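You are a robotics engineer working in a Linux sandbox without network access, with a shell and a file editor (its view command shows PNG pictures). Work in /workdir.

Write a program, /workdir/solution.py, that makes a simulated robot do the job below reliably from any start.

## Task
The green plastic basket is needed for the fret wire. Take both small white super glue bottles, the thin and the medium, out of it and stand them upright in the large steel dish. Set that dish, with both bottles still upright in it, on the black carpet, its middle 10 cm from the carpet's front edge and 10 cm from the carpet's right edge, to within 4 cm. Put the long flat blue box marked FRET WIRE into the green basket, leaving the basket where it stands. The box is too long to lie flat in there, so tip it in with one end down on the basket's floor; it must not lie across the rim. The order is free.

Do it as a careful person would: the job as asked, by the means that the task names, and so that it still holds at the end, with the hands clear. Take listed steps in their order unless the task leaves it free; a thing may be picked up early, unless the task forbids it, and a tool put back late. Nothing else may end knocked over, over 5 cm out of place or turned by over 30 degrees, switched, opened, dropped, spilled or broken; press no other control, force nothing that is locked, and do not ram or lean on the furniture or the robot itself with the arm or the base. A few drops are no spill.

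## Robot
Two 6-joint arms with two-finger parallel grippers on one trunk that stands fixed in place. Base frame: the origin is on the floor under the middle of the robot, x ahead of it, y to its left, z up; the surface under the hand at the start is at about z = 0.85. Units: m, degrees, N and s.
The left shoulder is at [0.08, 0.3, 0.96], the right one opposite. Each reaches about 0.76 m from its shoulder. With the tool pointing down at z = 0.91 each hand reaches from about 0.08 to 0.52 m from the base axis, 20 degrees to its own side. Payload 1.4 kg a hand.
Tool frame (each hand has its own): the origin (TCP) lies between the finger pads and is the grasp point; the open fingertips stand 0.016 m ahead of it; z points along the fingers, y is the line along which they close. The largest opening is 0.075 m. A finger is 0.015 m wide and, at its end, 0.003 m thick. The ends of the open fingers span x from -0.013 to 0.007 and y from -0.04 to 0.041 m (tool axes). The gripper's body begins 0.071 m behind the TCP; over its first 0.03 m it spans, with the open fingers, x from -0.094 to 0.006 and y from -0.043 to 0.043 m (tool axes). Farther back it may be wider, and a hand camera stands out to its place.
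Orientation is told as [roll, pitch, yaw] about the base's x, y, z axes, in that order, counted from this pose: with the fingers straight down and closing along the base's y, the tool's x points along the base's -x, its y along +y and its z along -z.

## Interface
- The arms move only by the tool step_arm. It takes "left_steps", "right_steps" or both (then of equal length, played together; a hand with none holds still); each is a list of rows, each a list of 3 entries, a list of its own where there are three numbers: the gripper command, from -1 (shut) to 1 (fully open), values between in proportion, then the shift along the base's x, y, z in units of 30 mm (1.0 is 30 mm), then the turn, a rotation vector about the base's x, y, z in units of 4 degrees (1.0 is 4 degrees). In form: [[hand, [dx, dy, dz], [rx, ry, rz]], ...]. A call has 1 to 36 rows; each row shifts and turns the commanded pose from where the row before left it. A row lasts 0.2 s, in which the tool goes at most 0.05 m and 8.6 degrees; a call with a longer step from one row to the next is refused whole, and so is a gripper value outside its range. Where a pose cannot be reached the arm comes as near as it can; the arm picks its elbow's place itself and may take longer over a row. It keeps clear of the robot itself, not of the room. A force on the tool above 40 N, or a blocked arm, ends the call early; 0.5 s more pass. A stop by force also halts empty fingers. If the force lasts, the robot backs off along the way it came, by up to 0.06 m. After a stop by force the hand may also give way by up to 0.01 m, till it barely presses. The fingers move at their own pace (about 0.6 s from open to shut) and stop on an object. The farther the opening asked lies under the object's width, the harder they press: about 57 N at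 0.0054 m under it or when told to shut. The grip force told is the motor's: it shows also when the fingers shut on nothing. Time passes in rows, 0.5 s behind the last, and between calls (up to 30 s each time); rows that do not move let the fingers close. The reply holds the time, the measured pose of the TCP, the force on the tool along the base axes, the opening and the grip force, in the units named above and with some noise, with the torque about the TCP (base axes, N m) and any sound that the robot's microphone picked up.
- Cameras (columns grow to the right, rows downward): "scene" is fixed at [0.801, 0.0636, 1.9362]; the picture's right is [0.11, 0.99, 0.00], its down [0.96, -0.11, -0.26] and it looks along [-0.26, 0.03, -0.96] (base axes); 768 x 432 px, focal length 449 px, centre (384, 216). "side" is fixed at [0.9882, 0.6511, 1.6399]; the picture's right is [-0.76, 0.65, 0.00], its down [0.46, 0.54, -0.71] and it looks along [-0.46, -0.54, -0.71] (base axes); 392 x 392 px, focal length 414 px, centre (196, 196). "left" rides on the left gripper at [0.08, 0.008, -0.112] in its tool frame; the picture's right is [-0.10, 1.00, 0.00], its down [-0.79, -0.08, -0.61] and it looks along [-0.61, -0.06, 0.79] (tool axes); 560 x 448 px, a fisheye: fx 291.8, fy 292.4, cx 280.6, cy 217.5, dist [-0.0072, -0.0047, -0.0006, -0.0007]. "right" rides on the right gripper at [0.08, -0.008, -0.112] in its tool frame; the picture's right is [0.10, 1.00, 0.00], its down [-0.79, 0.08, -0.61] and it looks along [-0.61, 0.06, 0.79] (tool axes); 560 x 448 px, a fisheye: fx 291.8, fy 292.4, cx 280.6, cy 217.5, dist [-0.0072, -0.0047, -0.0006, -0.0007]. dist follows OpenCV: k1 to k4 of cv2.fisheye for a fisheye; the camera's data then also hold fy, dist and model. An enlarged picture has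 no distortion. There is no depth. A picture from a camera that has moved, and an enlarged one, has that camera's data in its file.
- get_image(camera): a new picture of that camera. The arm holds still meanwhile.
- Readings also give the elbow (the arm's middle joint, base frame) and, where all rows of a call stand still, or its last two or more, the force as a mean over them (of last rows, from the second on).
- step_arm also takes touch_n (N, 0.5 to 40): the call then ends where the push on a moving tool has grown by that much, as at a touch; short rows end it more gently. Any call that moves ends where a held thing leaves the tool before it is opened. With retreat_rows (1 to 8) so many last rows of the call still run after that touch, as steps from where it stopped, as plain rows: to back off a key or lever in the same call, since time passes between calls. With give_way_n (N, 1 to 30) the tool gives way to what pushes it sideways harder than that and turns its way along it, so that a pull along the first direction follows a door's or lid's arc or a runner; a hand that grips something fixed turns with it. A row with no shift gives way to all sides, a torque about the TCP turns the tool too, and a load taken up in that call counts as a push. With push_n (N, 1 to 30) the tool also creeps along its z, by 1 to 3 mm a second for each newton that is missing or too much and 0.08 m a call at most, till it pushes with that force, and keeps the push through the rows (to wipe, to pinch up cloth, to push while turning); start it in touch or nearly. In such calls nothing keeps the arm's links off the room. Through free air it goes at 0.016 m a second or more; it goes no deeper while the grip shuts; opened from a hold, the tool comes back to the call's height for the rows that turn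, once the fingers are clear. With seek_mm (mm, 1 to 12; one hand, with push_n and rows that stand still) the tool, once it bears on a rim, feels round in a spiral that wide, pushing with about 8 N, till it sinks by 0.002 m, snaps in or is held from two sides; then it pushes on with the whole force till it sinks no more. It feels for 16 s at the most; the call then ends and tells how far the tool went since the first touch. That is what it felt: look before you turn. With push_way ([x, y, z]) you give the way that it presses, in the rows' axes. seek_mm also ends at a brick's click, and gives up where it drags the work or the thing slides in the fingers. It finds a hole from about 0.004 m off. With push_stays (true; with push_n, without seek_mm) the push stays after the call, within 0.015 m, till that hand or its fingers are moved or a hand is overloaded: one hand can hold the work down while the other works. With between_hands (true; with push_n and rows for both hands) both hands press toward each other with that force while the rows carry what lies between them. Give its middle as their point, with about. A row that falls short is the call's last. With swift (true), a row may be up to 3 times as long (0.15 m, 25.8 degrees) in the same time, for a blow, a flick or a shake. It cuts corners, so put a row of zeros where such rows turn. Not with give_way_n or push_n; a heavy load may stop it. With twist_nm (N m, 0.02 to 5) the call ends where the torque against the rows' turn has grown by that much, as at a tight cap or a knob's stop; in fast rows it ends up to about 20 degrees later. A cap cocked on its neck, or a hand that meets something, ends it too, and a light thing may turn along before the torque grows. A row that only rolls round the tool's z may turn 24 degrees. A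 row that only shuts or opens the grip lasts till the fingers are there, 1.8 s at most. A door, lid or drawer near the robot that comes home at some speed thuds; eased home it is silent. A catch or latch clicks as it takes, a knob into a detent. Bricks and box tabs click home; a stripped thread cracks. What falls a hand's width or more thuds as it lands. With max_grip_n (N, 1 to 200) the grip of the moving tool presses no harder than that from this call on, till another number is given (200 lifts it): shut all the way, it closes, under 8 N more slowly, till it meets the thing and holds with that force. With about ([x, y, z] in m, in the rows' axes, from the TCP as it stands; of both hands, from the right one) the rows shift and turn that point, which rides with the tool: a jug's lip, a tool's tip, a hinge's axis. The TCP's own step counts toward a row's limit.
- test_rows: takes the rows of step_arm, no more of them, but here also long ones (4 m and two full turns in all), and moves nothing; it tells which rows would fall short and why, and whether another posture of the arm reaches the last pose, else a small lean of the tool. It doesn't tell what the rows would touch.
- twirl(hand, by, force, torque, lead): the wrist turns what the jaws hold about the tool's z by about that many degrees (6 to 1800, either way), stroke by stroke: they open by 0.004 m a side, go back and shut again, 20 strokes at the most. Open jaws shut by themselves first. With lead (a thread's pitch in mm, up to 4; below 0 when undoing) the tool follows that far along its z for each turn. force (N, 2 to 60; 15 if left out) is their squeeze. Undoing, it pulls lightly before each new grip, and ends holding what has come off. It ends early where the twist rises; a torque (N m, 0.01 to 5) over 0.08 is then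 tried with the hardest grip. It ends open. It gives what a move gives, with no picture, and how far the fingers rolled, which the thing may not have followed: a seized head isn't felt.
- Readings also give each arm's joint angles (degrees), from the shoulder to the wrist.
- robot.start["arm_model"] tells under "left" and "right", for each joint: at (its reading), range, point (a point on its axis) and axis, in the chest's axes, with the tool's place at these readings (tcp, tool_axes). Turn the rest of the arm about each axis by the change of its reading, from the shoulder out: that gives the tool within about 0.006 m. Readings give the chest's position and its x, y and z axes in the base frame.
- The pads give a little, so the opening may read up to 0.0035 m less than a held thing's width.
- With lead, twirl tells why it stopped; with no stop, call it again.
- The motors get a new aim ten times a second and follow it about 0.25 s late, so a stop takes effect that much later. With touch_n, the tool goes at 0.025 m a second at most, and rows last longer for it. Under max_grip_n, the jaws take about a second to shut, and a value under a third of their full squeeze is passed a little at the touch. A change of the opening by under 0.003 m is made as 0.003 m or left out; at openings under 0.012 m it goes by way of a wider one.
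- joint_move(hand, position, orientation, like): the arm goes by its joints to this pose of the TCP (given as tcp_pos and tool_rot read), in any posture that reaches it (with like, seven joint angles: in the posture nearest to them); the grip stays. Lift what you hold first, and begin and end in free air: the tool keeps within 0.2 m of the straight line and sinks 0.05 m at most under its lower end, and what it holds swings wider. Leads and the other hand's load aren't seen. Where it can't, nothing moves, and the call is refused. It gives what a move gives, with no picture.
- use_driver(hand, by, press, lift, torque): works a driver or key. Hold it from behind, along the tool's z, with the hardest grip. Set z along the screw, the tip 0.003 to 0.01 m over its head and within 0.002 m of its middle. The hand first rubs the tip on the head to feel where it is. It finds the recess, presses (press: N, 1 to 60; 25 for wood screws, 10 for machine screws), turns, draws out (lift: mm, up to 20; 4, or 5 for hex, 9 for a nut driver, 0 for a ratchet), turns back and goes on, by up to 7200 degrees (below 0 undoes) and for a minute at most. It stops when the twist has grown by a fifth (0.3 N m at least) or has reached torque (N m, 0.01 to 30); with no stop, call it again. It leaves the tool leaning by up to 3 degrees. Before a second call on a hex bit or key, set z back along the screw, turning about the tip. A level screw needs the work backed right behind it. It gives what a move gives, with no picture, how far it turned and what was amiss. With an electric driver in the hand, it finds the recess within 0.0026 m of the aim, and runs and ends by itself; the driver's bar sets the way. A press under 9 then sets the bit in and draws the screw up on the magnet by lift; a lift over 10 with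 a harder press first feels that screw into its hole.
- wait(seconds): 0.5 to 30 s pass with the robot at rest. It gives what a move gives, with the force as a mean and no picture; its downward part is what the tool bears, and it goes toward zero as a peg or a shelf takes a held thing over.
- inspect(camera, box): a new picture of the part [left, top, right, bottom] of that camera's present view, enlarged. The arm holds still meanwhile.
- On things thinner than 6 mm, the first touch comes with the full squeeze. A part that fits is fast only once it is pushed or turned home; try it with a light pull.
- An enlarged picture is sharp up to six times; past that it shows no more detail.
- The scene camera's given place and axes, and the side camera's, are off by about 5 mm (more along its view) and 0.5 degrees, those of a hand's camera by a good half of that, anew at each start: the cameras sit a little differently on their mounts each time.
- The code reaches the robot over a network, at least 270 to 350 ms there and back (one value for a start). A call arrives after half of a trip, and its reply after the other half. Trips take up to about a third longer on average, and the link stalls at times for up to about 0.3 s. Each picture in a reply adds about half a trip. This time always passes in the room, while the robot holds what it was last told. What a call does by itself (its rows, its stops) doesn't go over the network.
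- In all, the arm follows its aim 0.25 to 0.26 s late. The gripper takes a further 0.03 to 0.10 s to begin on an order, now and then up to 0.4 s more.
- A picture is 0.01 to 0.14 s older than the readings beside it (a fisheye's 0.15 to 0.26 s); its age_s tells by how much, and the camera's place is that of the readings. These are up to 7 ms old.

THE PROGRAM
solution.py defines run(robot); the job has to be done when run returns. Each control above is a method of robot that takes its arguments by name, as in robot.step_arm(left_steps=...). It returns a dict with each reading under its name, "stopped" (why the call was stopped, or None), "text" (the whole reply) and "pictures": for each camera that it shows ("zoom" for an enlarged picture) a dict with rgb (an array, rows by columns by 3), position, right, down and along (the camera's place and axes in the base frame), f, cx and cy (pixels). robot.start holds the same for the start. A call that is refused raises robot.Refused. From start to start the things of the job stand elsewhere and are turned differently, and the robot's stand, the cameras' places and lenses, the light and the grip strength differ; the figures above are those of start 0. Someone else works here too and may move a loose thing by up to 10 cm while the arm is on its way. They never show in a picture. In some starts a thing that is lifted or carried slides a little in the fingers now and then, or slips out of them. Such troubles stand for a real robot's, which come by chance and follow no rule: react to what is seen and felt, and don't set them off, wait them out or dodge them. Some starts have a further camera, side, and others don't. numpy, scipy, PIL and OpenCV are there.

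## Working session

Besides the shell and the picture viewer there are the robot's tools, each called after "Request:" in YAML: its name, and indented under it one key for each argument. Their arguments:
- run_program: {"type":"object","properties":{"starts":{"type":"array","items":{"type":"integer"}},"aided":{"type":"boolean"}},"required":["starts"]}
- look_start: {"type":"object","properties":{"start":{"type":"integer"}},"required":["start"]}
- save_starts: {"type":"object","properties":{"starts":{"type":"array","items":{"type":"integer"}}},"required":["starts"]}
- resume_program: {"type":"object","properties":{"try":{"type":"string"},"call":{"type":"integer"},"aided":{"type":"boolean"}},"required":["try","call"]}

Start 0 reads:
time_s: 0.0
left_tcp_pos: [0.3976, 0.302, 0.8856]
left_tool_rot: [0.4, -0.3, -0.1]
left_force: [-0.1, -0.5, -0.1]
left_ft_torque: [0.01, -0.01, 0.01]
left_grip_width: 0.075
left_grasp_force: 0.0
left_joint angles: [-0.1, 26.6, 0.0, 93.3, 59.9, 90.4, -0.2]
left_elbow: [0.1981, 0.3001, 1.1959]
right_tcp_pos: [0.3975, -0.3003, 0.8842]
right_tool_rot: [0.3, -0.1, 0.1]
right_force: [0.4, -0.7, 0.7]
right_ft_torque: [-0.02, 0.01, 0.0]
right_grip_width: 0.075
right_grasp_force: 0.0
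right_joint angles: [-0.2, 26.8, 0.0, 93.3, 59.8, 89.7, -0.3]
right_elbow: [0.199, -0.3, 1.1961]
chest position: [-0.0, -0.0001, 0.96]
chest axes: [[1.0, 0.0, 0.0], [0.0, 1.0, 0.0], [0.0, 0.0, 1.0]]
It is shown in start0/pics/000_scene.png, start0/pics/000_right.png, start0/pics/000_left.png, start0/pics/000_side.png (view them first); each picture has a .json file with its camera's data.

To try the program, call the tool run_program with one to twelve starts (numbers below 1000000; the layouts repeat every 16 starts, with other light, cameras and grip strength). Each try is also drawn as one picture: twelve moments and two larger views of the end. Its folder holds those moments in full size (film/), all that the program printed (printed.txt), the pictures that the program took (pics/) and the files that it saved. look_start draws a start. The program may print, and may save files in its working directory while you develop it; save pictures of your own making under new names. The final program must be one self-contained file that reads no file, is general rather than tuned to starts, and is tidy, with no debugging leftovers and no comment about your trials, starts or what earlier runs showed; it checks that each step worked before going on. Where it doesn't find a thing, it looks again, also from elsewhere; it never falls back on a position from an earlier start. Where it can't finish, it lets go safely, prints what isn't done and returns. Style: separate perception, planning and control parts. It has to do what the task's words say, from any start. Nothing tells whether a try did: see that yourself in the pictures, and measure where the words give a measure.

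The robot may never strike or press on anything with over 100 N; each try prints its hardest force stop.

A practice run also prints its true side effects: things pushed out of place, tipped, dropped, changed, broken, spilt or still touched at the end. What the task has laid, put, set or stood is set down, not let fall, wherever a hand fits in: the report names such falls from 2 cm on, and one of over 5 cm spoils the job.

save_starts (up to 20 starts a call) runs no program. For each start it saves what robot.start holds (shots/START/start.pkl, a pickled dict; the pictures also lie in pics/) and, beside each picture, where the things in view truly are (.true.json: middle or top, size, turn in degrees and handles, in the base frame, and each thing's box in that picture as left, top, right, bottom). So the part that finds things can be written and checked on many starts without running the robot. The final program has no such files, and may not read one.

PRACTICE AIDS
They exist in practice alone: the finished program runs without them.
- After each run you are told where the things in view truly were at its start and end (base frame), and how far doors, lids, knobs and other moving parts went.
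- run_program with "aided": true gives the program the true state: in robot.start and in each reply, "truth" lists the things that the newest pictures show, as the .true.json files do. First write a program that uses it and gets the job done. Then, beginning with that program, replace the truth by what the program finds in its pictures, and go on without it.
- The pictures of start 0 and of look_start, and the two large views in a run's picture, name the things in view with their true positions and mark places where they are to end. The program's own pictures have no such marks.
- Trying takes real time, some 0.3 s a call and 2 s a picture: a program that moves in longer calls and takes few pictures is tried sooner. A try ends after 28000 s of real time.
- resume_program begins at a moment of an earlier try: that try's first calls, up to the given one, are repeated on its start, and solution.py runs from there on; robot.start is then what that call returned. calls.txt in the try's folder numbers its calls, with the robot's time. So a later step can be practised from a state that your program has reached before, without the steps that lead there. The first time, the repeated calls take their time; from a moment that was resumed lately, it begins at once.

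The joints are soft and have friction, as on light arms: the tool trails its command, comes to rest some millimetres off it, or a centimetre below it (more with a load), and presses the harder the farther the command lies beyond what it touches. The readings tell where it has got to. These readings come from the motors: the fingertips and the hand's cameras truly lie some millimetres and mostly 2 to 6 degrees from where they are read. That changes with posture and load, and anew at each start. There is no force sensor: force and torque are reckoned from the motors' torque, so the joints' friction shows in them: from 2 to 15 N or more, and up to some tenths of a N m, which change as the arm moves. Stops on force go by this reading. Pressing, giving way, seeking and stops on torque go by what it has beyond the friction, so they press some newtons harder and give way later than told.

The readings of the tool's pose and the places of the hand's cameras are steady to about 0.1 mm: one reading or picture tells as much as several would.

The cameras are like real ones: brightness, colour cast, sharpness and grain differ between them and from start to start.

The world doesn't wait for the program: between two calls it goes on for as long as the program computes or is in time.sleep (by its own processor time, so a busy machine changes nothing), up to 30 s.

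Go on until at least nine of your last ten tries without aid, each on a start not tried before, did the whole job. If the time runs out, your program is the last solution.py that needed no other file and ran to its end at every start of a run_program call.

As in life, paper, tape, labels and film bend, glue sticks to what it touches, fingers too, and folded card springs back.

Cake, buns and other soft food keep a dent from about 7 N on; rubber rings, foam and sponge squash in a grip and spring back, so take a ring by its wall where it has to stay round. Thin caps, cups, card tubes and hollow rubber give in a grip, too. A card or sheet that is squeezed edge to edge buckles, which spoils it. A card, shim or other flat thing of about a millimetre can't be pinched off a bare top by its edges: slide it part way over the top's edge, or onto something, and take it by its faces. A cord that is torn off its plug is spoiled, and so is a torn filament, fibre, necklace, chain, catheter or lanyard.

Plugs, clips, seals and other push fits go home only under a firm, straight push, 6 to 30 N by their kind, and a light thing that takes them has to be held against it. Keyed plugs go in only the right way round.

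```bash
cd /workdir; ls -laR . | head -50; cat start0/pics/*.json; nproc; python3 -c "import cv2, scipy, numpy; print(cv2.__version__, scipy.__version__, numpy.__version__)"; pip list 2>/dev/null
```

```text
.:
total 16
drwxr-xr-x  4 agent agent 4096 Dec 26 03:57 .
drwxr-xr-x 22 root  root  4096 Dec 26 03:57 ..
drwxr-xr-x  2 agent agent 4096 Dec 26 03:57 pics
drwxr-xr-x  3 agent agent 4096 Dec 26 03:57 start0

./pics:
total 8
drwxr-xr-x 2 agent agent 4096 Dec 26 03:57 .
drwxr-xr-x 4 agent agent 4096 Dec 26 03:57 ..

./start0:
total 12
drwxr-xr-x 3 agent agent 4096 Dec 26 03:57 .
drwxr-xr-x 4 agent agent 4096 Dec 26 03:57 ..
drwxr-xr-x 2 agent agent 4096 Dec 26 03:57 pics

./start0/pics:
total 1504
drwxr-xr-x 2 agent agent   4096 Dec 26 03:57 .
drwxr-xr-x 3 agent agent   4096 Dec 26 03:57 ..
-rw-r--r-- 1 agent agent    276 Jan  1  1970 000_left.json
-rw-r--r-- 1 agent agent 366568 Jan  1  1970 000_left.png
-rw-r--r-- 1 agent agent    277 Jan  1  1970 000_right.json
-rw-r--r-- 1 agent agent 340791 Jan  1  1970 000_right.png
-rw-r--r-- 1 agent agent    196 Jan  1  1970 000_scene.json
-rw-r--r-- 1 agent agent 541896 Jan  1  1970 000_scene.png
-rw-r--r-- 1 agent agent    197 Jan  1  1970 000_side.json
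-rw-r--r-- 1 agent agent 255004 Jan  1  1970 000_side.png
{"position": [0.3172, 0.309, 0.9966], "right": [0.097, 0.9953, 0.0068], "down": [0.7843, -0.0807, 0.6152], "along": [0.6128, -0.0544, -0.7884], "f": 291.8, "cx": 280.6, "cy": 217.5, "fy": 292.4, "dist": [-0.0072, -0.0047, -0.0006, -0.0007], "model": "fisheye", "age_s": 0.216}{"position": [0.3181, -0.3088, 0.995], "right": [-0.1014, 0.9949, 0.0056], "down": [0.7861, 0.0767, 0.6134], "along": [0.6098, 0.0666, -0.7897], "f": 291.8, "cx": 280.6, "cy": 217.5, "fy": 292.4, "dist": [-0.0072, -0.0047, -0.0006, -0.0007], "model": "fisheye", "age_s": 0.207}{"position": [0.801, 0.0636, 1.9362], "right": [0.1123, 0.9937, 0.0], "down": [0.9585, -0.1083, -0.2636], "along": [-0.2619, 0.0296, -0.9646], "f": 448.6, "cx": 384.0, "cy": 216.0, "age_s": 0.071}{"position": [0.9882, 0.6511, 1.6399], "right": [-0.7637, 0.6456, 0.0], "down": [0.4577, 0.5414, -0.7052], "along": [-0.4553, -0.5386, -0.709], "f": 414.3, "cx": 196.0, "cy": 196.0, "age_s": 0.071}2
4.12.0 1.16.1 2.3.5
```

View /workdir/start0/pics/000_scene.png

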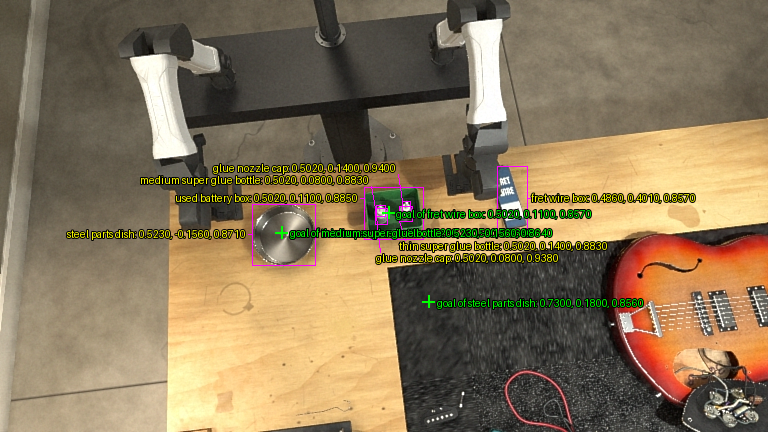

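View /workdir/start0/pics/000_right.png

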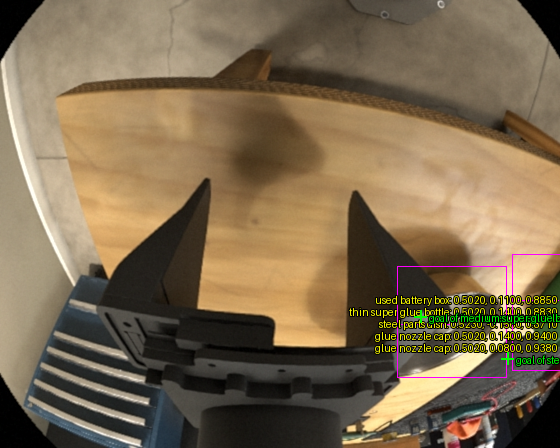

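View /workdir/start0/pics/000_left.png

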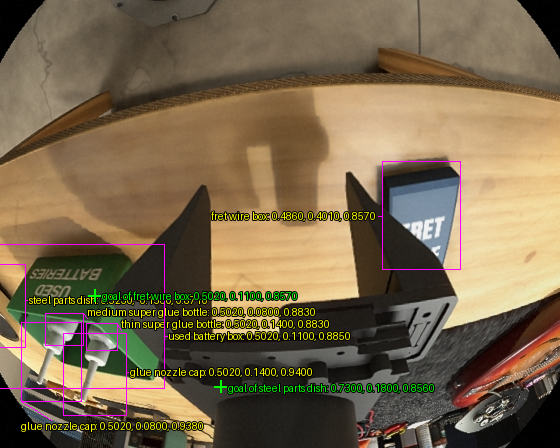

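View /workdir/start0/pics/000_side.png

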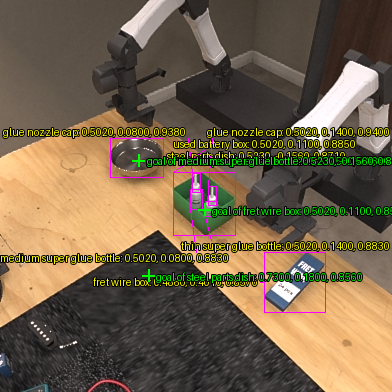

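Request:
save_starts:
  starts: [0,1,2,3,4,5,6,7,8,9,10,11,12,13,14,15]

```text
shots/0: start.pkl, pics/000_scene.true.json, pics/000_right.true.json, pics/000_left.true.json, pics/000_side.true.json
shots/1: start.pkl, pics/000_scene.true.json, pics/000_right.true.json, pics/000_left.true.json, pics/000_side.true.json
shots/2: start.pkl, pics/000_scene.true.json, pics/000_right.true.json, pics/000_left.true.json, pics/000_side.true.json
shots/3: start.pkl, pics/000_scene.true.json, pics/000_right.true.json, pics/000_left.true.json, pics/000_side.true.json
shots/4: start.pkl, pics/000_scene.true.json, pics/000_right.true.json, pics/000_left.true.json, pics/000_side.true.json
shots/5: start.pkl, pics/000_scene.true.json, pics/000_right.true.json, pics/000_left.true.json, pics/000_side.true.json
shots/6: start.pkl, pics/000_scene.true.json, pics/000_right.true.json, pics/000_left.true.json, pics/000_side.true.json
shots/7: start.pkl, pics/000_scene.true.json, pics/000_right.true.json, pics/000_left.true.json, pics/000_side.true.json
shots/8: start.pkl, pics/000_scene.true.json, pics/000_right.true.json, pics/000_left.true.json, pics/000_side.true.json
shots/9: start.pkl, pics/000_scene.true.json, pics/000_right.true.json, pics/000_left.true.json, pics/000_side.true.json
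shots/10: start.pkl, pics/000_scene.true.json, pics/000_right.true.json, pics/000_left.true.json, pics/000_side.true.json
shots/11: start.pkl, pics/000_scene.true.json, pics/000_right.true.json, pics/000_left.true.json, pics/000_side.true.json
shots/12: start.pkl, pics/000_scene.true.json, pics/000_right.true.json, pics/000_left.true.json, pics/000_side.true.json
shots/13: start.pkl, pics/000_scene.true.json, pics/000_right.true.json, pics/000_left.true.json, pics/000_side.true.json
shots/14: start.pkl, pics/000_scene.true.json, pics/000_right.true.json, pics/000_left.true.json, pics/000_side.true.json
shots/15: start.pkl, pics/000_scene.true.json, pics/000_right.true.json, pics/000_left.true.json, pics/000_side.true.json
```

```bash
cd /workdir; ls -R shots/0 shots/1; cat shots/0/pics/000_scene.true.json; echo; python3 -c "
import pickle
s=pickle.load(open('shots/0/start.pkl','rb'))
for k,v in s.items():
    if k=='pictures':
        for c,p in v.items(): print(c,{a:(b if a!='rgb' else b.shape) for a,b in p.items()})
    else: print(k,':',v)
"
```

```text
shots/0:
pics
start.pkl

shots/0/pics:
000_left.json
000_left.png
000_left.true.json
000_right.json
000_right.png
000_right.true.json
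000_scene.json
000_scene.png
000_scene.true.json
000_side.json
000_side.png
000_side.true.json

shots/1:
pics
start.pkl

shots/1/pics:
000_left.json
000_left.png
000_left.true.json
000_right.json
000_right.png
000_right.true.json
000_scene.json
000_scene.png
000_scene.true.json
000_side.json
000_side.png
000_side.true.json
{"time_s": 0.0, "things": [{"name": "thin super glue bottle", "centre": [0.502, 0.14, 0.883], "size": [0.028, 0.028, 0.059], "yaw": -90.0, "tilt": 0, "foot_top_z": [0.854, 0.913], "box": [399, 206, 412, 221]}, {"name": "parts dish", "top": [0.523, -0.156, 0.864], "size": [0.094, 0.094], "yaw": 4.0}, {"name": "medium super glue bottle", "centre": [0.502, 0.08, 0.883], "size": [0.029, 0.029, 0.058], "yaw": -90.0, "tilt": 0, "foot_top_z": [0.854, 0.912], "box": [375, 208, 387, 224]}, {"name": "steel parts dish", "centre": [0.523, -0.156, 0.871], "size": [0.15, 0.146, 0.042], "yaw": 4.0, "tilt": 0, "foot_top_z": [0.85, 0.892], "box": [252, 204, 315, 265]}, {"name": "black bench carpet", "top": [0.79, 0.3, 0.856], "size": [0.34, 0.26], "yaw": -90.0}, {"name": "fret wire box", "centre": [0.486, 0.401, 0.857], "size": [0.05, 0.16, 0.014], "yaw": 96.0, "tilt": 0, "foot_top_z": [0.85, 0.864], "box": [497, 166, 527, 230]}, {"name": "used battery box", "centre": [0.502, 0.11, 0.885], "size": [0.13, 0.1, 0.07], "yaw": -90.0, "tilt": 0, "foot_top_z": [0.85, 0.92], "box": [364, 187, 423, 239]}, {"name": "glue nozzle cap", "centre": [0.502, 0.14, 0.94], "size": [0.019, 0.019, 0.053], "yaw": -90.0, "tilt": 0, "foot_top_z": [0.913, 0.966], "box": [402, 201, 410, 213]}, {"name": "glue nozzle cap", "centre": [0.502, 0.08, 0.938], "size": [0.02, 0.02, 0.053], "yaw": -90.0, "tilt": 0, "foot_top_z": [0.912, 0.965], "box": [376, 205, 385, 216]}]}
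stopped : None
text : time_s: 0.0
left_tcp_pos: [0.3976, 0.302, 0.8856]
left_tool_rot: [0.4, -0.3, -0.1]
left_force: [-0.1, -0.5, -0.1]
left_ft_torque: [0.01, -0.01, 0.01]
left_grip_width: 0.075
left_grasp_force: 0.0
left_joint angles: [-0.1, 26.6, 0.0, 93.3, 59.9, 90.4, -0.2]
left_elbow: [0.1981, 0.3001, 1.1959]
right_tcp_pos: [0.3975, -0.3003, 0.8842]
right_tool_rot: [0.3, -0.1, 0.1]
right_force: [0.4, -0.7, 0.7]
right_ft_torque: [-0.02, 0.01, 0.0]
right_grip_width: 0.075
right_grasp_force: 0.0
right_joint angles: [-0.2, 26.8, 0.0, 93.3, 59.8, 89.7, -0.3]
right_elbow: [0.199, -0.3, 1.1961]
chest position: [-0.0, -0.0001, 0.96]
chest axes: [[1.0, 0.0, 0.0], [0.0, 1.0, 0.0], [0.0, 0.0, 1.0]]
time_s : 0.0
left_tcp_pos : [0.3976, 0.302, 0.8856]
left_tool_rot : [0.4, -0.3, -0.1]
left_force : [-0.1, -0.5, -0.1]
left_ft_torque : [0.01, -0.01, 0.01]
left_grip_width : 0.075
left_grasp_force : 0.0
left_joint angles : [-0.1, 26.6, 0.0, 93.3, 59.9, 90.4, -0.2]
left_elbow : [0.1981, 0.3001, 1.1959]
right_tcp_pos : [0.3975, -0.3003, 0.8842]
right_tool_rot : [0.3, -0.1, 0.1]
right_force : [0.4, -0.7, 0.7]
right_ft_torque : [-0.02, 0.01, 0.0]
right_grip_width : 0.075
right_grasp_force : 0.0
right_joint angles : [-0.2, 26.8, 0.0, 93.3, 59.8, 89.7, -0.3]
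right_elbow : [0.199, -0.3, 1.1961]
chest position : [-0.0, -0.0001, 0.96]
chest axes : [[1.0, 0.0, 0.0], [0.0, 1.0, 0.0], [0.0, 0.0, 1.0]]
scene {'position': array([0.801 , 0.0636, 1.9362]), 'right': array([0.1123, 0.9937, 0.    ]), 'down': array([ 0.9585, -0.1083, -0.2636]), 'along': array([-0.2619,  0.0296, -0.9646]), 'f': 448.6, 'cx': 384.0, 'cy': 216.0, 'age_s': 0.071, 'rgb': (432, 768, 3)}
right {'position': array([ 0.3181, -0.3088,  0.995 ]), 'right': array([-0.1014,  0.9949,  0.0056]), 'down': array([0.7861, 0.0767, 0.6134]), 'along': array([ 0.6098,  0.0666, -0.7897]), 'f': 291.8, 'cx': 280.6, 'cy': 217.5, 'fy': 292.4, 'dist': array([-0.0072, -0.0047, -0.0006, -0.0007]), 'model': 'fisheye', 'age_s': 0.207, 'rgb': (448, 560, 3)}
left {'position': array([0.3172, 0.309 , 0.9966]), 'right': array([0.097 , 0.9953, 0.0068]), 'down': array([ 0.7843, -0.0807,  0.6152]), 'along': array([ 0.6128, -0.0544, -0.7884]), 'f': 291.8, 'cx': 280.6, 'cy': 217.5, 'fy': 292.4, 'dist': array([-0.0072, -0.0047, -0.0006, -0.0007]), 'model': 'fisheye', 'age_s': 0.216, 'rgb': (448, 560, 3)}
side {'position': array([0.9882, 0.6511, 1.6399]), 'right': array([-0.7637,  0.6456,  0.    ]), 'down': array([ 0.4577,  0.5414, -0.7052]), 'along': array([-0.4553, -0.5386, -0.709 ]), 'f': 414.3, 'cx': 196.0, 'cy': 196.0, 'age_s': 0.071, 'rgb': (392, 392, 3)}
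arm_model : {'left': {'at': [-0.13, 26.59, 0.0, 93.27, 59.87, 90.37, -0.21], 'range': [[-148.0, 173.0], [-88.0, 118.0], [0.0, 0.0], [2.0, 175.0], [-88.0, 88.0], [2.0, 178.0], [-118.0, 118.0]], 'point': [[0.06, 0.3, -0.0409], [0.08, 0.3, 0.0], [0.08, 0.3, 0.0], [0.1982, 0.3003, 0.2361], [0.4405, 0.3008, 0.1661], [0.4804, 0.3009, 0.0923], [0.441, 0.3011, 0.0568]], 'axis': [[0.0, 0.0, -1.0], [-0.0022, 1.0, 0.0], [0.0, 0.0, 0.0], [-0.0022, 1.0, 0.0], [-0.0022, 1.0, 0.0], [1.0, 0.0022, 0.0047], [-0.0047, -0.0064, 1.0]], 'slides': [False, False, False, False, False, False, False], 'tcp': [0.3977, 0.302, -0.0744], 'tool_axes': [[-1.0, 0.0014, -0.0047], [0.0014, 1.0, 0.0065], [0.0047, 0.0064, -1.0]]}, 'right': {'at': [-0.15, 26.84, 0.0, 93.26, 59.83, 89.68, -0.3], 'range': [[-148.0, 173.0], [-88.0, 118.0], [0.0, 0.0], [2.0, 175.0], [-88.0, 88.0], [2.0, 178.0], [-118.0, 118.0]], 'point': [[0.06, -0.3, -0.0409], [0.08, -0.3, 0.0], [0.08, -0.3, 0.0], [0.1992, -0.3003, 0.2356], [0.4413, -0.301, 0.1646], [0.4808, -0.3011, 0.0906], [0.4414, -0.3008, 0.0553]], 'axis': [[0.0, 0.0, 1.0], [0.0027, 1.0, 0.0], [0.0, 0.0, 0.0], [0.0027, 1.0, 0.0], [0.0027, 1.0, 0.0], [-1.0, 0.0027, -0.0012], [0.0012, 0.0056, -1.0]], 'slides': [False, False, False, False, False, False, False], 'tcp': [0.3975, -0.3002, -0.0758], 'tool_axes': [[-1.0, -0.0026, -0.0012], [-0.0026, 1.0, 0.0056], [0.0012, 0.0056, -1.0]]}}
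```

```bash
cd /workdir; cat > tools_list.py <<'E'
import json,pickle,glob,sys
for s in range(16):
    st=pickle.load(open(f'shots/{s}/start.pkl','rb'))
    print('==',s,list(st['pictures']),st['left_tcp_pos'],st['right_tcp_pos'],st['chest position'],st['pictures']['scene']['position'],st['pictures']['scene']['f'])
    t=json.load(open(f'shots/{s}/pics/000_scene.true.json'))
    for th in t['things']:
        print('   ',th['name'],th.get('centre',th.get('top')),th['size'],th['yaw'],th.get('foot_top_z'))
E
python3 tools_list.py
python3 -c "
import pickle,cv2,numpy as np
ims=[pickle.load(open(f'shots/{s}/start.pkl','rb'))['pictures']['scene']['rgb'] for s in range(16)]
for k in range(4):
    g=np.vstack([np.hstack(ims[4*k:4*k+2]),np.hstack(ims[4*k+2:4*k+4])])
    cv2.imwrite(f'pics/scenes{k}.png',g[:,:,::-1])
"
```

```text
== 0 ['scene', 'right', 'left', 'side'] [0.3976, 0.302, 0.8856] [0.3975, -0.3003, 0.8842] [-0.0, -0.0001, 0.96] [0.801  0.0636 1.9362] 448.6
    thin super glue bottle [0.502, 0.14, 0.883] [0.028, 0.028, 0.059] -90.0 [0.854, 0.913]
    parts dish [0.523, -0.156, 0.864] [0.094, 0.094] 4.0 None
    medium super glue bottle [0.502, 0.08, 0.883] [0.029, 0.029, 0.058] -90.0 [0.854, 0.912]
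    steel parts dish [0.523, -0.156, 0.871] [0.15, 0.146, 0.042] 4.0 [0.85, 0.892]
    black bench carpet [0.79, 0.3, 0.856] [0.34, 0.26] -90.0 None
    fret wire box [0.486, 0.401, 0.857] [0.05, 0.16, 0.014] 96.0 [0.85, 0.864]
    used battery box [0.502, 0.11, 0.885] [0.13, 0.1, 0.07] -90.0 [0.85, 0.92]
    glue nozzle cap [0.502, 0.14, 0.94] [0.019, 0.019, 0.053] -90.0 [0.913, 0.966]
    glue nozzle cap [0.502, 0.08, 0.938] [0.02, 0.02, 0.053] -90.0 [0.912, 0.965]
== 1 ['scene', 'right', 'left', 'side'] [0.3976, 0.3008, 0.8846] [0.3976, -0.3029, 0.8826] [0.0, 0.0002, 0.9601] [0.6475 0.2254 1.9368] 407.3
    thin super glue bottle [0.502, -0.008, 0.883] [0.028, 0.028, 0.059] -90.0 [0.854, 0.913]
    parts dish [0.565, -0.23, 0.864] [0.094, 0.094] -26.0 None
    medium super glue bottle [0.502, -0.068, 0.883] [0.029, 0.029, 0.058] -90.0 [0.854, 0.912]
    steel parts dish [0.565, -0.23, 0.871] [0.15, 0.146, 0.042] -26.0 [0.85, 0.892]
    black bench carpet [0.79, 0.3, 0.856] [0.34, 0.26] -90.0 None
    fret wire box [0.467, 0.331, 0.857] [0.05, 0.16, 0.014] 121.0 [0.85, 0.864]
    used battery box [0.502, -0.038, 0.885] [0.13, 0.1, 0.07] -90.0 [0.85, 0.92]
    glue nozzle cap [0.502, -0.068, 0.938] [0.02, 0.02, 0.053] -90.0 [0.912, 0.965]
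    glue nozzle cap [0.502, -0.008, 0.94] [0.019, 0.019, 0.053] -90.0 [0.913, 0.966]
== 2 ['scene', 'right', 'left', 'side'] [0.3977, 0.298, 0.8857] [0.3984, -0.3013, 0.8846] [0.0001, -0.0001, 0.9601] [ 0.3053 -0.1569  1.8662] 470.6
    thin super glue bottle [0.502, 0.019, 0.883] [0.028, 0.028, 0.059] -90.0 [0.854, 0.913]
    parts dish [0.521, -0.212, 0.864] [0.094, 0.094] 84.0 None
    medium super glue bottle [0.502, -0.041, 0.883] [0.029, 0.029, 0.058] -90.0 [0.854, 0.912]
    steel parts dish [0.521, -0.212, 0.871] [0.15, 0.146, 0.042] 84.0 [0.85, 0.892]
    black bench carpet [0.79, 0.25, 0.856] [0.34, 0.26] -90.0 None
    fret wire box [0.428, 0.27, 0.857] [0.05, 0.16, 0.014] 156.0 [0.85, 0.864]
    used battery box [0.502, -0.011, 0.885] [0.13, 0.1, 0.07] -90.0 [0.85, 0.92]
    glue nozzle cap [0.502, -0.041, 0.938] [0.02, 0.02, 0.053] -90.0 [0.912, 0.965]
    glue nozzle cap [0.502, 0.019, 0.94] [0.019, 0.019, 0.053] -90.0 [0.913, 0.966]
== 3 ['scene', 'right', 'left', 'side'] [0.3971, 0.2996, 0.8855] [0.3977, -0.3001, 0.8842] [-0.0002, -0.0, 0.9601] [0.3603 0.3483 1.853 ] 459.9
    thin super glue bottle [0.452, 0.127, 0.883] [0.028, 0.028, 0.059] -90.0 [0.854, 0.913]
    parts dish [0.492, -0.186, 0.864] [0.094, 0.094] 12.0 None
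    medium super glue bottle [0.452, 0.067, 0.883] [0.029, 0.029, 0.058] -90.0 [0.854, 0.912]
    steel parts dish [0.492, -0.186, 0.871] [0.15, 0.146, 0.042] 12.0 [0.85, 0.892]
    black bench carpet [0.74, 0.25, 0.856] [0.34, 0.26] -90.0 None
    fret wire box [0.472, 0.317, 0.857] [0.05, 0.16, 0.014] -165.0 [0.85, 0.864]
    used battery box [0.452, 0.097, 0.885] [0.13, 0.1, 0.07] -90.0 [0.85, 0.92]
    glue nozzle cap [0.452, 0.127, 0.94] [0.019, 0.019, 0.053] -90.0 [0.913, 0.966]
    glue nozzle cap [0.452, 0.067, 0.938] [0.02, 0.02, 0.053] -90.0 [0.912, 0.965]
== 4 ['scene', 'right', 'left', 'side'] [0.398, 0.2998, 0.8858] [0.3976, -0.2977, 0.885] [-0.0, 0.0001, 0.96] [0.6033 0.0687 1.9602] 463.4
    thin super glue bottle [0.452, 0.117, 0.883] [0.028, 0.028, 0.059] -90.0 [0.854, 0.913]
    parts dish [0.488, -0.188, 0.864] [0.094, 0.094] -38.0 None
    medium super glue bottle [0.452, 0.057, 0.883] [0.029, 0.029, 0.058] -90.0 [0.854, 0.912]
    steel parts dish [0.488, -0.188, 0.871] [0.15, 0.146, 0.042] -38.0 [0.85, 0.892]
    black bench carpet [0.74, 0.35, 0.856] [0.34, 0.26] -90.0 None
    fret wire box [0.459, 0.398, 0.857] [0.05, 0.16, 0.014] 169.0 [0.85, 0.864]
    used battery box [0.452, 0.087, 0.885] [0.13, 0.1, 0.07] -90.0 [0.85, 0.92]
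    glue nozzle cap [0.452, 0.117, 0.94] [0.019, 0.019, 0.053] -90.0 [0.913, 0.966]
    glue nozzle cap [0.452, 0.057, 0.938] [0.02, 0.02, 0.053] -90.0 [0.912, 0.965]
== 5 ['scene', 'right', 'left', 'side'] [0.3981, 0.3015, 0.8849] [0.3972, -0.3028, 0.8841] [-0.0003, 0.0001, 0.9599] [ 0.5688 -0.022   2.0269] 593.5
    thin super glue bottle [0.452, 0.186, 0.883] [0.028, 0.028, 0.059] -90.0 [0.854, 0.913]
    parts dish [0.468, -0.002, 0.864] [0.094, 0.094] 175.0 None
    medium super glue bottle [0.452, 0.126, 0.883] [0.029, 0.029, 0.058] -90.0 [0.854, 0.912]
    steel parts dish [0.468, -0.002, 0.871] [0.15, 0.146, 0.042] 175.0 [0.85, 0.892]
    black bench carpet [0.74, 0.35, 0.856] [0.34, 0.26] -90.0 None
    fret wire box [0.35, 0.52, 0.857] [0.05, 0.16, 0.014] -172.0 [0.85, 0.864]
    used battery box [0.452, 0.156, 0.885] [0.13, 0.1, 0.07] -90.0 [0.85, 0.92]
    glue nozzle cap [0.452, 0.186, 0.94] [0.019, 0.019, 0.053] -90.0 [0.913, 0.966]
    glue nozzle cap [0.452, 0.126, 0.938] [0.02, 0.02, 0.053] -90.0 [0.912, 0.965]
== 6 ['scene', 'right', 'left', 'side'] [0.4002, 0.2997, 0.8989] [0.3982, -0.2991, 0.886] [-0.0, -0.0002, 0.96] [0.159  0.1671 1.9266] 593.5
    thin super glue bottle [0.452, 0.12, 0.883] [0.028, 0.028, 0.059] -90.0 [0.854, 0.913]
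    parts dish [0.489, -0.209, 0.864] [0.094, 0.094] -40.0 None
    medium super glue bottle [0.452, 0.06, 0.883] [0.029, 0.029, 0.058] -90.0 [0.854, 0.912]
    steel parts dish [0.489, -0.209, 0.871] [0.15, 0.146, 0.042] -40.0 [0.85, 0.892]
    black bench carpet [0.74, 0.3, 0.856] [0.34, 0.26] -90.0 None
    fret wire box [0.386, 0.456, 0.857] [0.05, 0.16, 0.014] -16.0 [0.85, 0.864]
    used battery box [0.452, 0.09, 0.885] [0.13, 0.1, 0.07] -90.0 [0.85, 0.92]
    glue nozzle cap [0.452, 0.12, 0.94] [0.019, 0.019, 0.053] -90.0 [0.913, 0.966]
    glue nozzle cap [0.452, 0.06, 0.938] [0.02, 0.02, 0.053] -90.0 [0.912, 0.965]
== 7 ['scene', 'right', 'left', 'side'] [0.3969, 0.3004, 0.8849] [0.3977, -0.2996, 0.8845] [-0.0, 0.0001, 0.96] [ 0.6136 -0.2142  1.8631] 491.1
    thin super glue bottle [0.452, 0.011, 0.883] [0.028, 0.028, 0.059] -90.0 [0.854, 0.913]
    parts dish [0.511, -0.243, 0.864] [0.094, 0.094] 2.0 None
    medium super glue bottle [0.452, -0.049, 0.883] [0.029, 0.029, 0.058] -90.0 [0.854, 0.912]
    steel parts dish [0.511, -0.243, 0.871] [0.15, 0.146, 0.042] 2.0 [0.85, 0.892]
    black bench carpet [0.74, 0.1, 0.856] [0.34, 0.26] -90.0 None
    fret wire box [0.388, 0.135, 0.857] [0.05, 0.16, 0.014] -94.0 [0.85, 0.864]
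    used battery box [0.452, -0.019, 0.885] [0.13, 0.1, 0.07] -90.0 [0.85, 0.92]
    glue nozzle cap [0.452, -0.049, 0.938] [0.02, 0.02, 0.053] -90.0 [0.912, 0.965]
    glue nozzle cap [0.452, 0.011, 0.94] [0.019, 0.019, 0.053] -90.0 [0.913, 0.966]
== 8 ['scene', 'right', 'left', 'side'] [0.3999, 0.3015, 0.885] [0.3963, -0.3028, 0.8841] [0.0001, 0.0001, 0.96] [0.7391 0.2248 2.0039] 476.1
    thin super glue bottle [0.502, 0.16, 0.883] [0.028, 0.028, 0.059] -90.0 [0.854, 0.913]
    parts dish [0.55, -0.054, 0.864] [0.094, 0.094] 153.0 None
    medium super glue bottle [0.502, 0.1, 0.883] [0.029, 0.029, 0.058] -90.0 [0.854, 0.912]
    steel parts dish [0.55, -0.054, 0.871] [0.15, 0.146, 0.042] 153.0 [0.85, 0.892]
    black bench carpet [0.79, 0.3, 0.856] [0.34, 0.26] -90.0 None
    fret wire box [0.439, 0.499, 0.857] [0.05, 0.16, 0.014] -73.0 [0.85, 0.864]
    used battery box [0.502, 0.13, 0.885] [0.13, 0.1, 0.07] -90.0 [0.85, 0.92]
    glue nozzle cap [0.502, 0.16, 0.94] [0.019, 0.019, 0.053] -90.0 [0.913, 0.966]
    glue nozzle cap [0.502, 0.1, 0.938] [0.02, 0.02, 0.053] -90.0 [0.912, 0.965]
== 9 ['scene', 'right', 'left', 'side'] [0.3987, 0.3006, 0.8852] [0.3971, -0.3001, 0.8841] [-0.0001, 0.0001, 0.9601] [0.7096 0.3422 1.9286] 437.1
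    thin super glue bottle [0.452, 0.068, 0.883] [0.028, 0.028, 0.059] -90.0 [0.854, 0.913]
    parts dish [0.477, -0.186, 0.864] [0.094, 0.094] 146.0 None
    medium super glue bottle [0.452, 0.008, 0.883] [0.029, 0.029, 0.058] -90.0 [0.854, 0.912]
    steel parts dish [0.477, -0.186, 0.871] [0.15, 0.146, 0.042] 146.0 [0.85, 0.892]
    black bench carpet [0.74, 0.3, 0.856] [0.34, 0.26] -90.0 None
    fret wire box [0.401, 0.411, 0.857] [0.05, 0.16, 0.014] -118.0 [0.85, 0.864]
    used battery box [0.452, 0.038, 0.885] [0.13, 0.1, 0.07] -90.0 [0.85, 0.92]
    glue nozzle cap [0.452, 0.068, 0.94] [0.019, 0.019, 0.053] -90.0 [0.913, 0.966]
    glue nozzle cap [0.452, 0.008, 0.938] [0.02, 0.02, 0.053] -90.0 [0.912, 0.965]
== 10 ['scene', 'right', 'left', 'side'] [0.3974, 0.2999, 0.8847] [0.3071, -0.3002, 0.8845] [-0.0, 0.0, 0.9601] [ 0.6733 -0.1171  1.9972] 554.7
    thin super glue bottle [0.452, -0.064, 0.883] [0.028, 0.028, 0.059] -90.0 [0.854, 0.913]
    parts dish [0.492, -0.374, 0.864] [0.094, 0.094] -20.0 None
    medium super glue bottle [0.452, -0.124, 0.883] [0.029, 0.029, 0.058] -90.0 [0.854, 0.912]
    steel parts dish [0.492, -0.374, 0.871] [0.15, 0.146, 0.042] -20.0 [0.85, 0.892]
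    black bench carpet [0.74, 0.3, 0.856] [0.34, 0.26] -90.0 None
    fret wire box [0.536, 0.145, 0.857] [0.05, 0.16, 0.014] 6.0 [0.85, 0.864]
    used battery box [0.452, -0.094, 0.885] [0.13, 0.1, 0.07] -90.0 [0.85, 0.92]
    glue nozzle cap [0.452, -0.124, 0.938] [0.02, 0.02, 0.053] -90.0 [0.912, 0.965]
    glue nozzle cap [0.452, -0.064, 0.94] [0.019, 0.019, 0.053] -90.0 [0.913, 0.966]
== 11 ['scene', 'right', 'left', 'side'] [0.3969, 0.2973, 0.8859] [0.399, -0.2981, 0.8849] [0.0001, -0.0001, 0.96] [0.5683 0.2143 1.9312] 423.1
    thin super glue bottle [0.452, 0.101, 0.883] [0.028, 0.028, 0.059] -90.0 [0.854, 0.913]
    parts dish [0.513, -0.152, 0.864] [0.094, 0.094] -93.0 None
    medium super glue bottle [0.452, 0.041, 0.883] [0.029, 0.029, 0.058] -90.0 [0.854, 0.912]
    steel parts dish [0.513, -0.152, 0.871] [0.15, 0.146, 0.042] -93.0 [0.85, 0.892]
    black bench carpet [0.74, 0.3, 0.856] [0.34, 0.26] -90.0 None
    fret wire box [0.489, 0.271, 0.857] [0.05, 0.16, 0.014] -162.0 [0.85, 0.864]
    used battery box [0.452, 0.071, 0.885] [0.13, 0.1, 0.07] -90.0 [0.85, 0.92]
    glue nozzle cap [0.452, 0.101, 0.94] [0.019, 0.019, 0.053] -90.0 [0.913, 0.966]
    glue nozzle cap [0.452, 0.041, 0.938] [0.02, 0.02, 0.053] -90.0 [0.912, 0.965]
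== 12 ['scene', 'right', 'left', 'side'] [0.399, 0.303, 0.8849] [0.3976, -0.3032, 0.8845] [-0.0001, -0.0001, 0.9601] [0.774  0.1724 1.9547] 427.2
    thin super glue bottle [0.502, -0.021, 0.883] [0.028, 0.028, 0.059] -90.0 [0.854, 0.913]
    parts dish [0.532, -0.298, 0.864] [0.094, 0.094] -40.0 None
    medium super glue bottle [0.502, -0.081, 0.883] [0.029, 0.029, 0.058] -90.0 [0.854, 0.912]
    steel parts dish [0.532, -0.298, 0.871] [0.15, 0.146, 0.042] -40.0 [0.85, 0.892]
    black bench carpet [0.79, 0.3, 0.856] [0.34, 0.26] -90.0 None
    fret wire box [0.475, 0.324, 0.857] [0.05, 0.16, 0.014] 171.0 [0.85, 0.864]
    used battery box [0.502, -0.051, 0.885] [0.13, 0.1, 0.07] -90.0 [0.85, 0.92]
    glue nozzle cap [0.502, -0.081, 0.938] [0.02, 0.02, 0.053] -90.0 [0.912, 0.965]
    glue nozzle cap [0.502, -0.021, 0.94] [0.019, 0.019, 0.053] -90.0 [0.913, 0.966]
== 13 ['scene', 'right', 'left', 'side'] [0.3983, 0.2971, 0.885] [0.3986, -0.3001, 0.8838] [0.0, 0.0, 0.9602] [ 0.7006 -0.1549  1.8721] 437.5
    thin super glue bottle [0.502, 0.064, 0.883] [0.028, 0.028, 0.059] -90.0 [0.854, 0.913]
    parts dish [0.526, -0.225, 0.864] [0.094, 0.094] -166.0 None
    medium super glue bottle [0.502, 0.004, 0.883] [0.029, 0.029, 0.058] -90.0 [0.854, 0.912]
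    steel parts dish [0.526, -0.225, 0.871] [0.15, 0.146, 0.042] -166.0 [0.85, 0.892]
    black bench carpet [0.79, 0.15, 0.856] [0.34, 0.26] -90.0 None
    fret wire box [0.553, 0.217, 0.857] [0.05, 0.16, 0.014] -140.0 [0.85, 0.864]
    used battery box [0.502, 0.034, 0.885] [0.13, 0.1, 0.07] -90.0 [0.85, 0.92]
    glue nozzle cap [0.502, 0.064, 0.94] [0.019, 0.019, 0.053] -90.0 [0.913, 0.966]
    glue nozzle cap [0.502, 0.004, 0.938] [0.02, 0.02, 0.053] -90.0 [0.912, 0.965]
== 14 ['scene', 'right', 'left', 'side'] [0.3983, 0.2998, 0.8861] [0.3981, -0.3005, 0.8847] [-0.0001, 0.0001, 0.9601] [ 0.4926 -0.4912  2.2629] 579.7
    thin super glue bottle [0.502, -0.077, 0.883] [0.028, 0.028, 0.059] -90.0 [0.854, 0.913]
    parts dish [0.536, -0.38, 0.864] [0.094, 0.094] 81.0 None
    medium super glue bottle [0.502, -0.137, 0.883] [0.029, 0.029, 0.058] -90.0 [0.854, 0.912]
    steel parts dish [0.536, -0.38, 0.871] [0.15, 0.146, 0.042] 81.0 [0.85, 0.892]
    black bench carpet [0.79, 0.3, 0.856] [0.34, 0.26] -90.0 None
    fret wire box [0.453, 0.235, 0.857] [0.05, 0.16, 0.014] 128.0 [0.85, 0.864]
    used battery box [0.502, -0.107, 0.885] [0.13, 0.1, 0.07] -90.0 [0.85, 0.92]
    glue nozzle cap [0.502, -0.137, 0.938] [0.02, 0.02, 0.053] -90.0 [0.912, 0.965]
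    glue nozzle cap [0.502, -0.077, 0.94] [0.019, 0.019, 0.053] -90.0 [0.913, 0.966]
== 15 ['scene', 'right', 'left', 'side'] [0.3976, 0.2994, 0.8856] [0.3981, -0.3022, 0.8845] [-0.0, 0.0001, 0.9601] [ 0.5572 -0.0612  1.9434] 478.9
    thin super glue bottle [0.502, -0.007, 0.883] [0.028, 0.028, 0.059] -90.0 [0.854, 0.913]
    parts dish [0.57, -0.24, 0.864] [0.094, 0.094] 162.0 None
    medium super glue bottle [0.502, -0.067, 0.883] [0.029, 0.029, 0.058] -90.0 [0.854, 0.912]
    steel parts dish [0.57, -0.24, 0.871] [0.15, 0.146, 0.042] 162.0 [0.85, 0.892]
    black bench carpet [0.79, 0.3, 0.856] [0.34, 0.26] -90.0 None
    fret wire box [0.448, 0.27, 0.857] [0.05, 0.16, 0.014] -122.0 [0.85, 0.864]
    used battery box [0.502, -0.037, 0.885] [0.13, 0.1, 0.07] -90.0 [0.85, 0.92]
    glue nozzle cap [0.502, -0.067, 0.938] [0.02, 0.02, 0.053] -90.0 [0.912, 0.965]
    glue nozzle cap [0.502, -0.007, 0.94] [0.019, 0.019, 0.053] -90.0 [0.913, 0.966]
```

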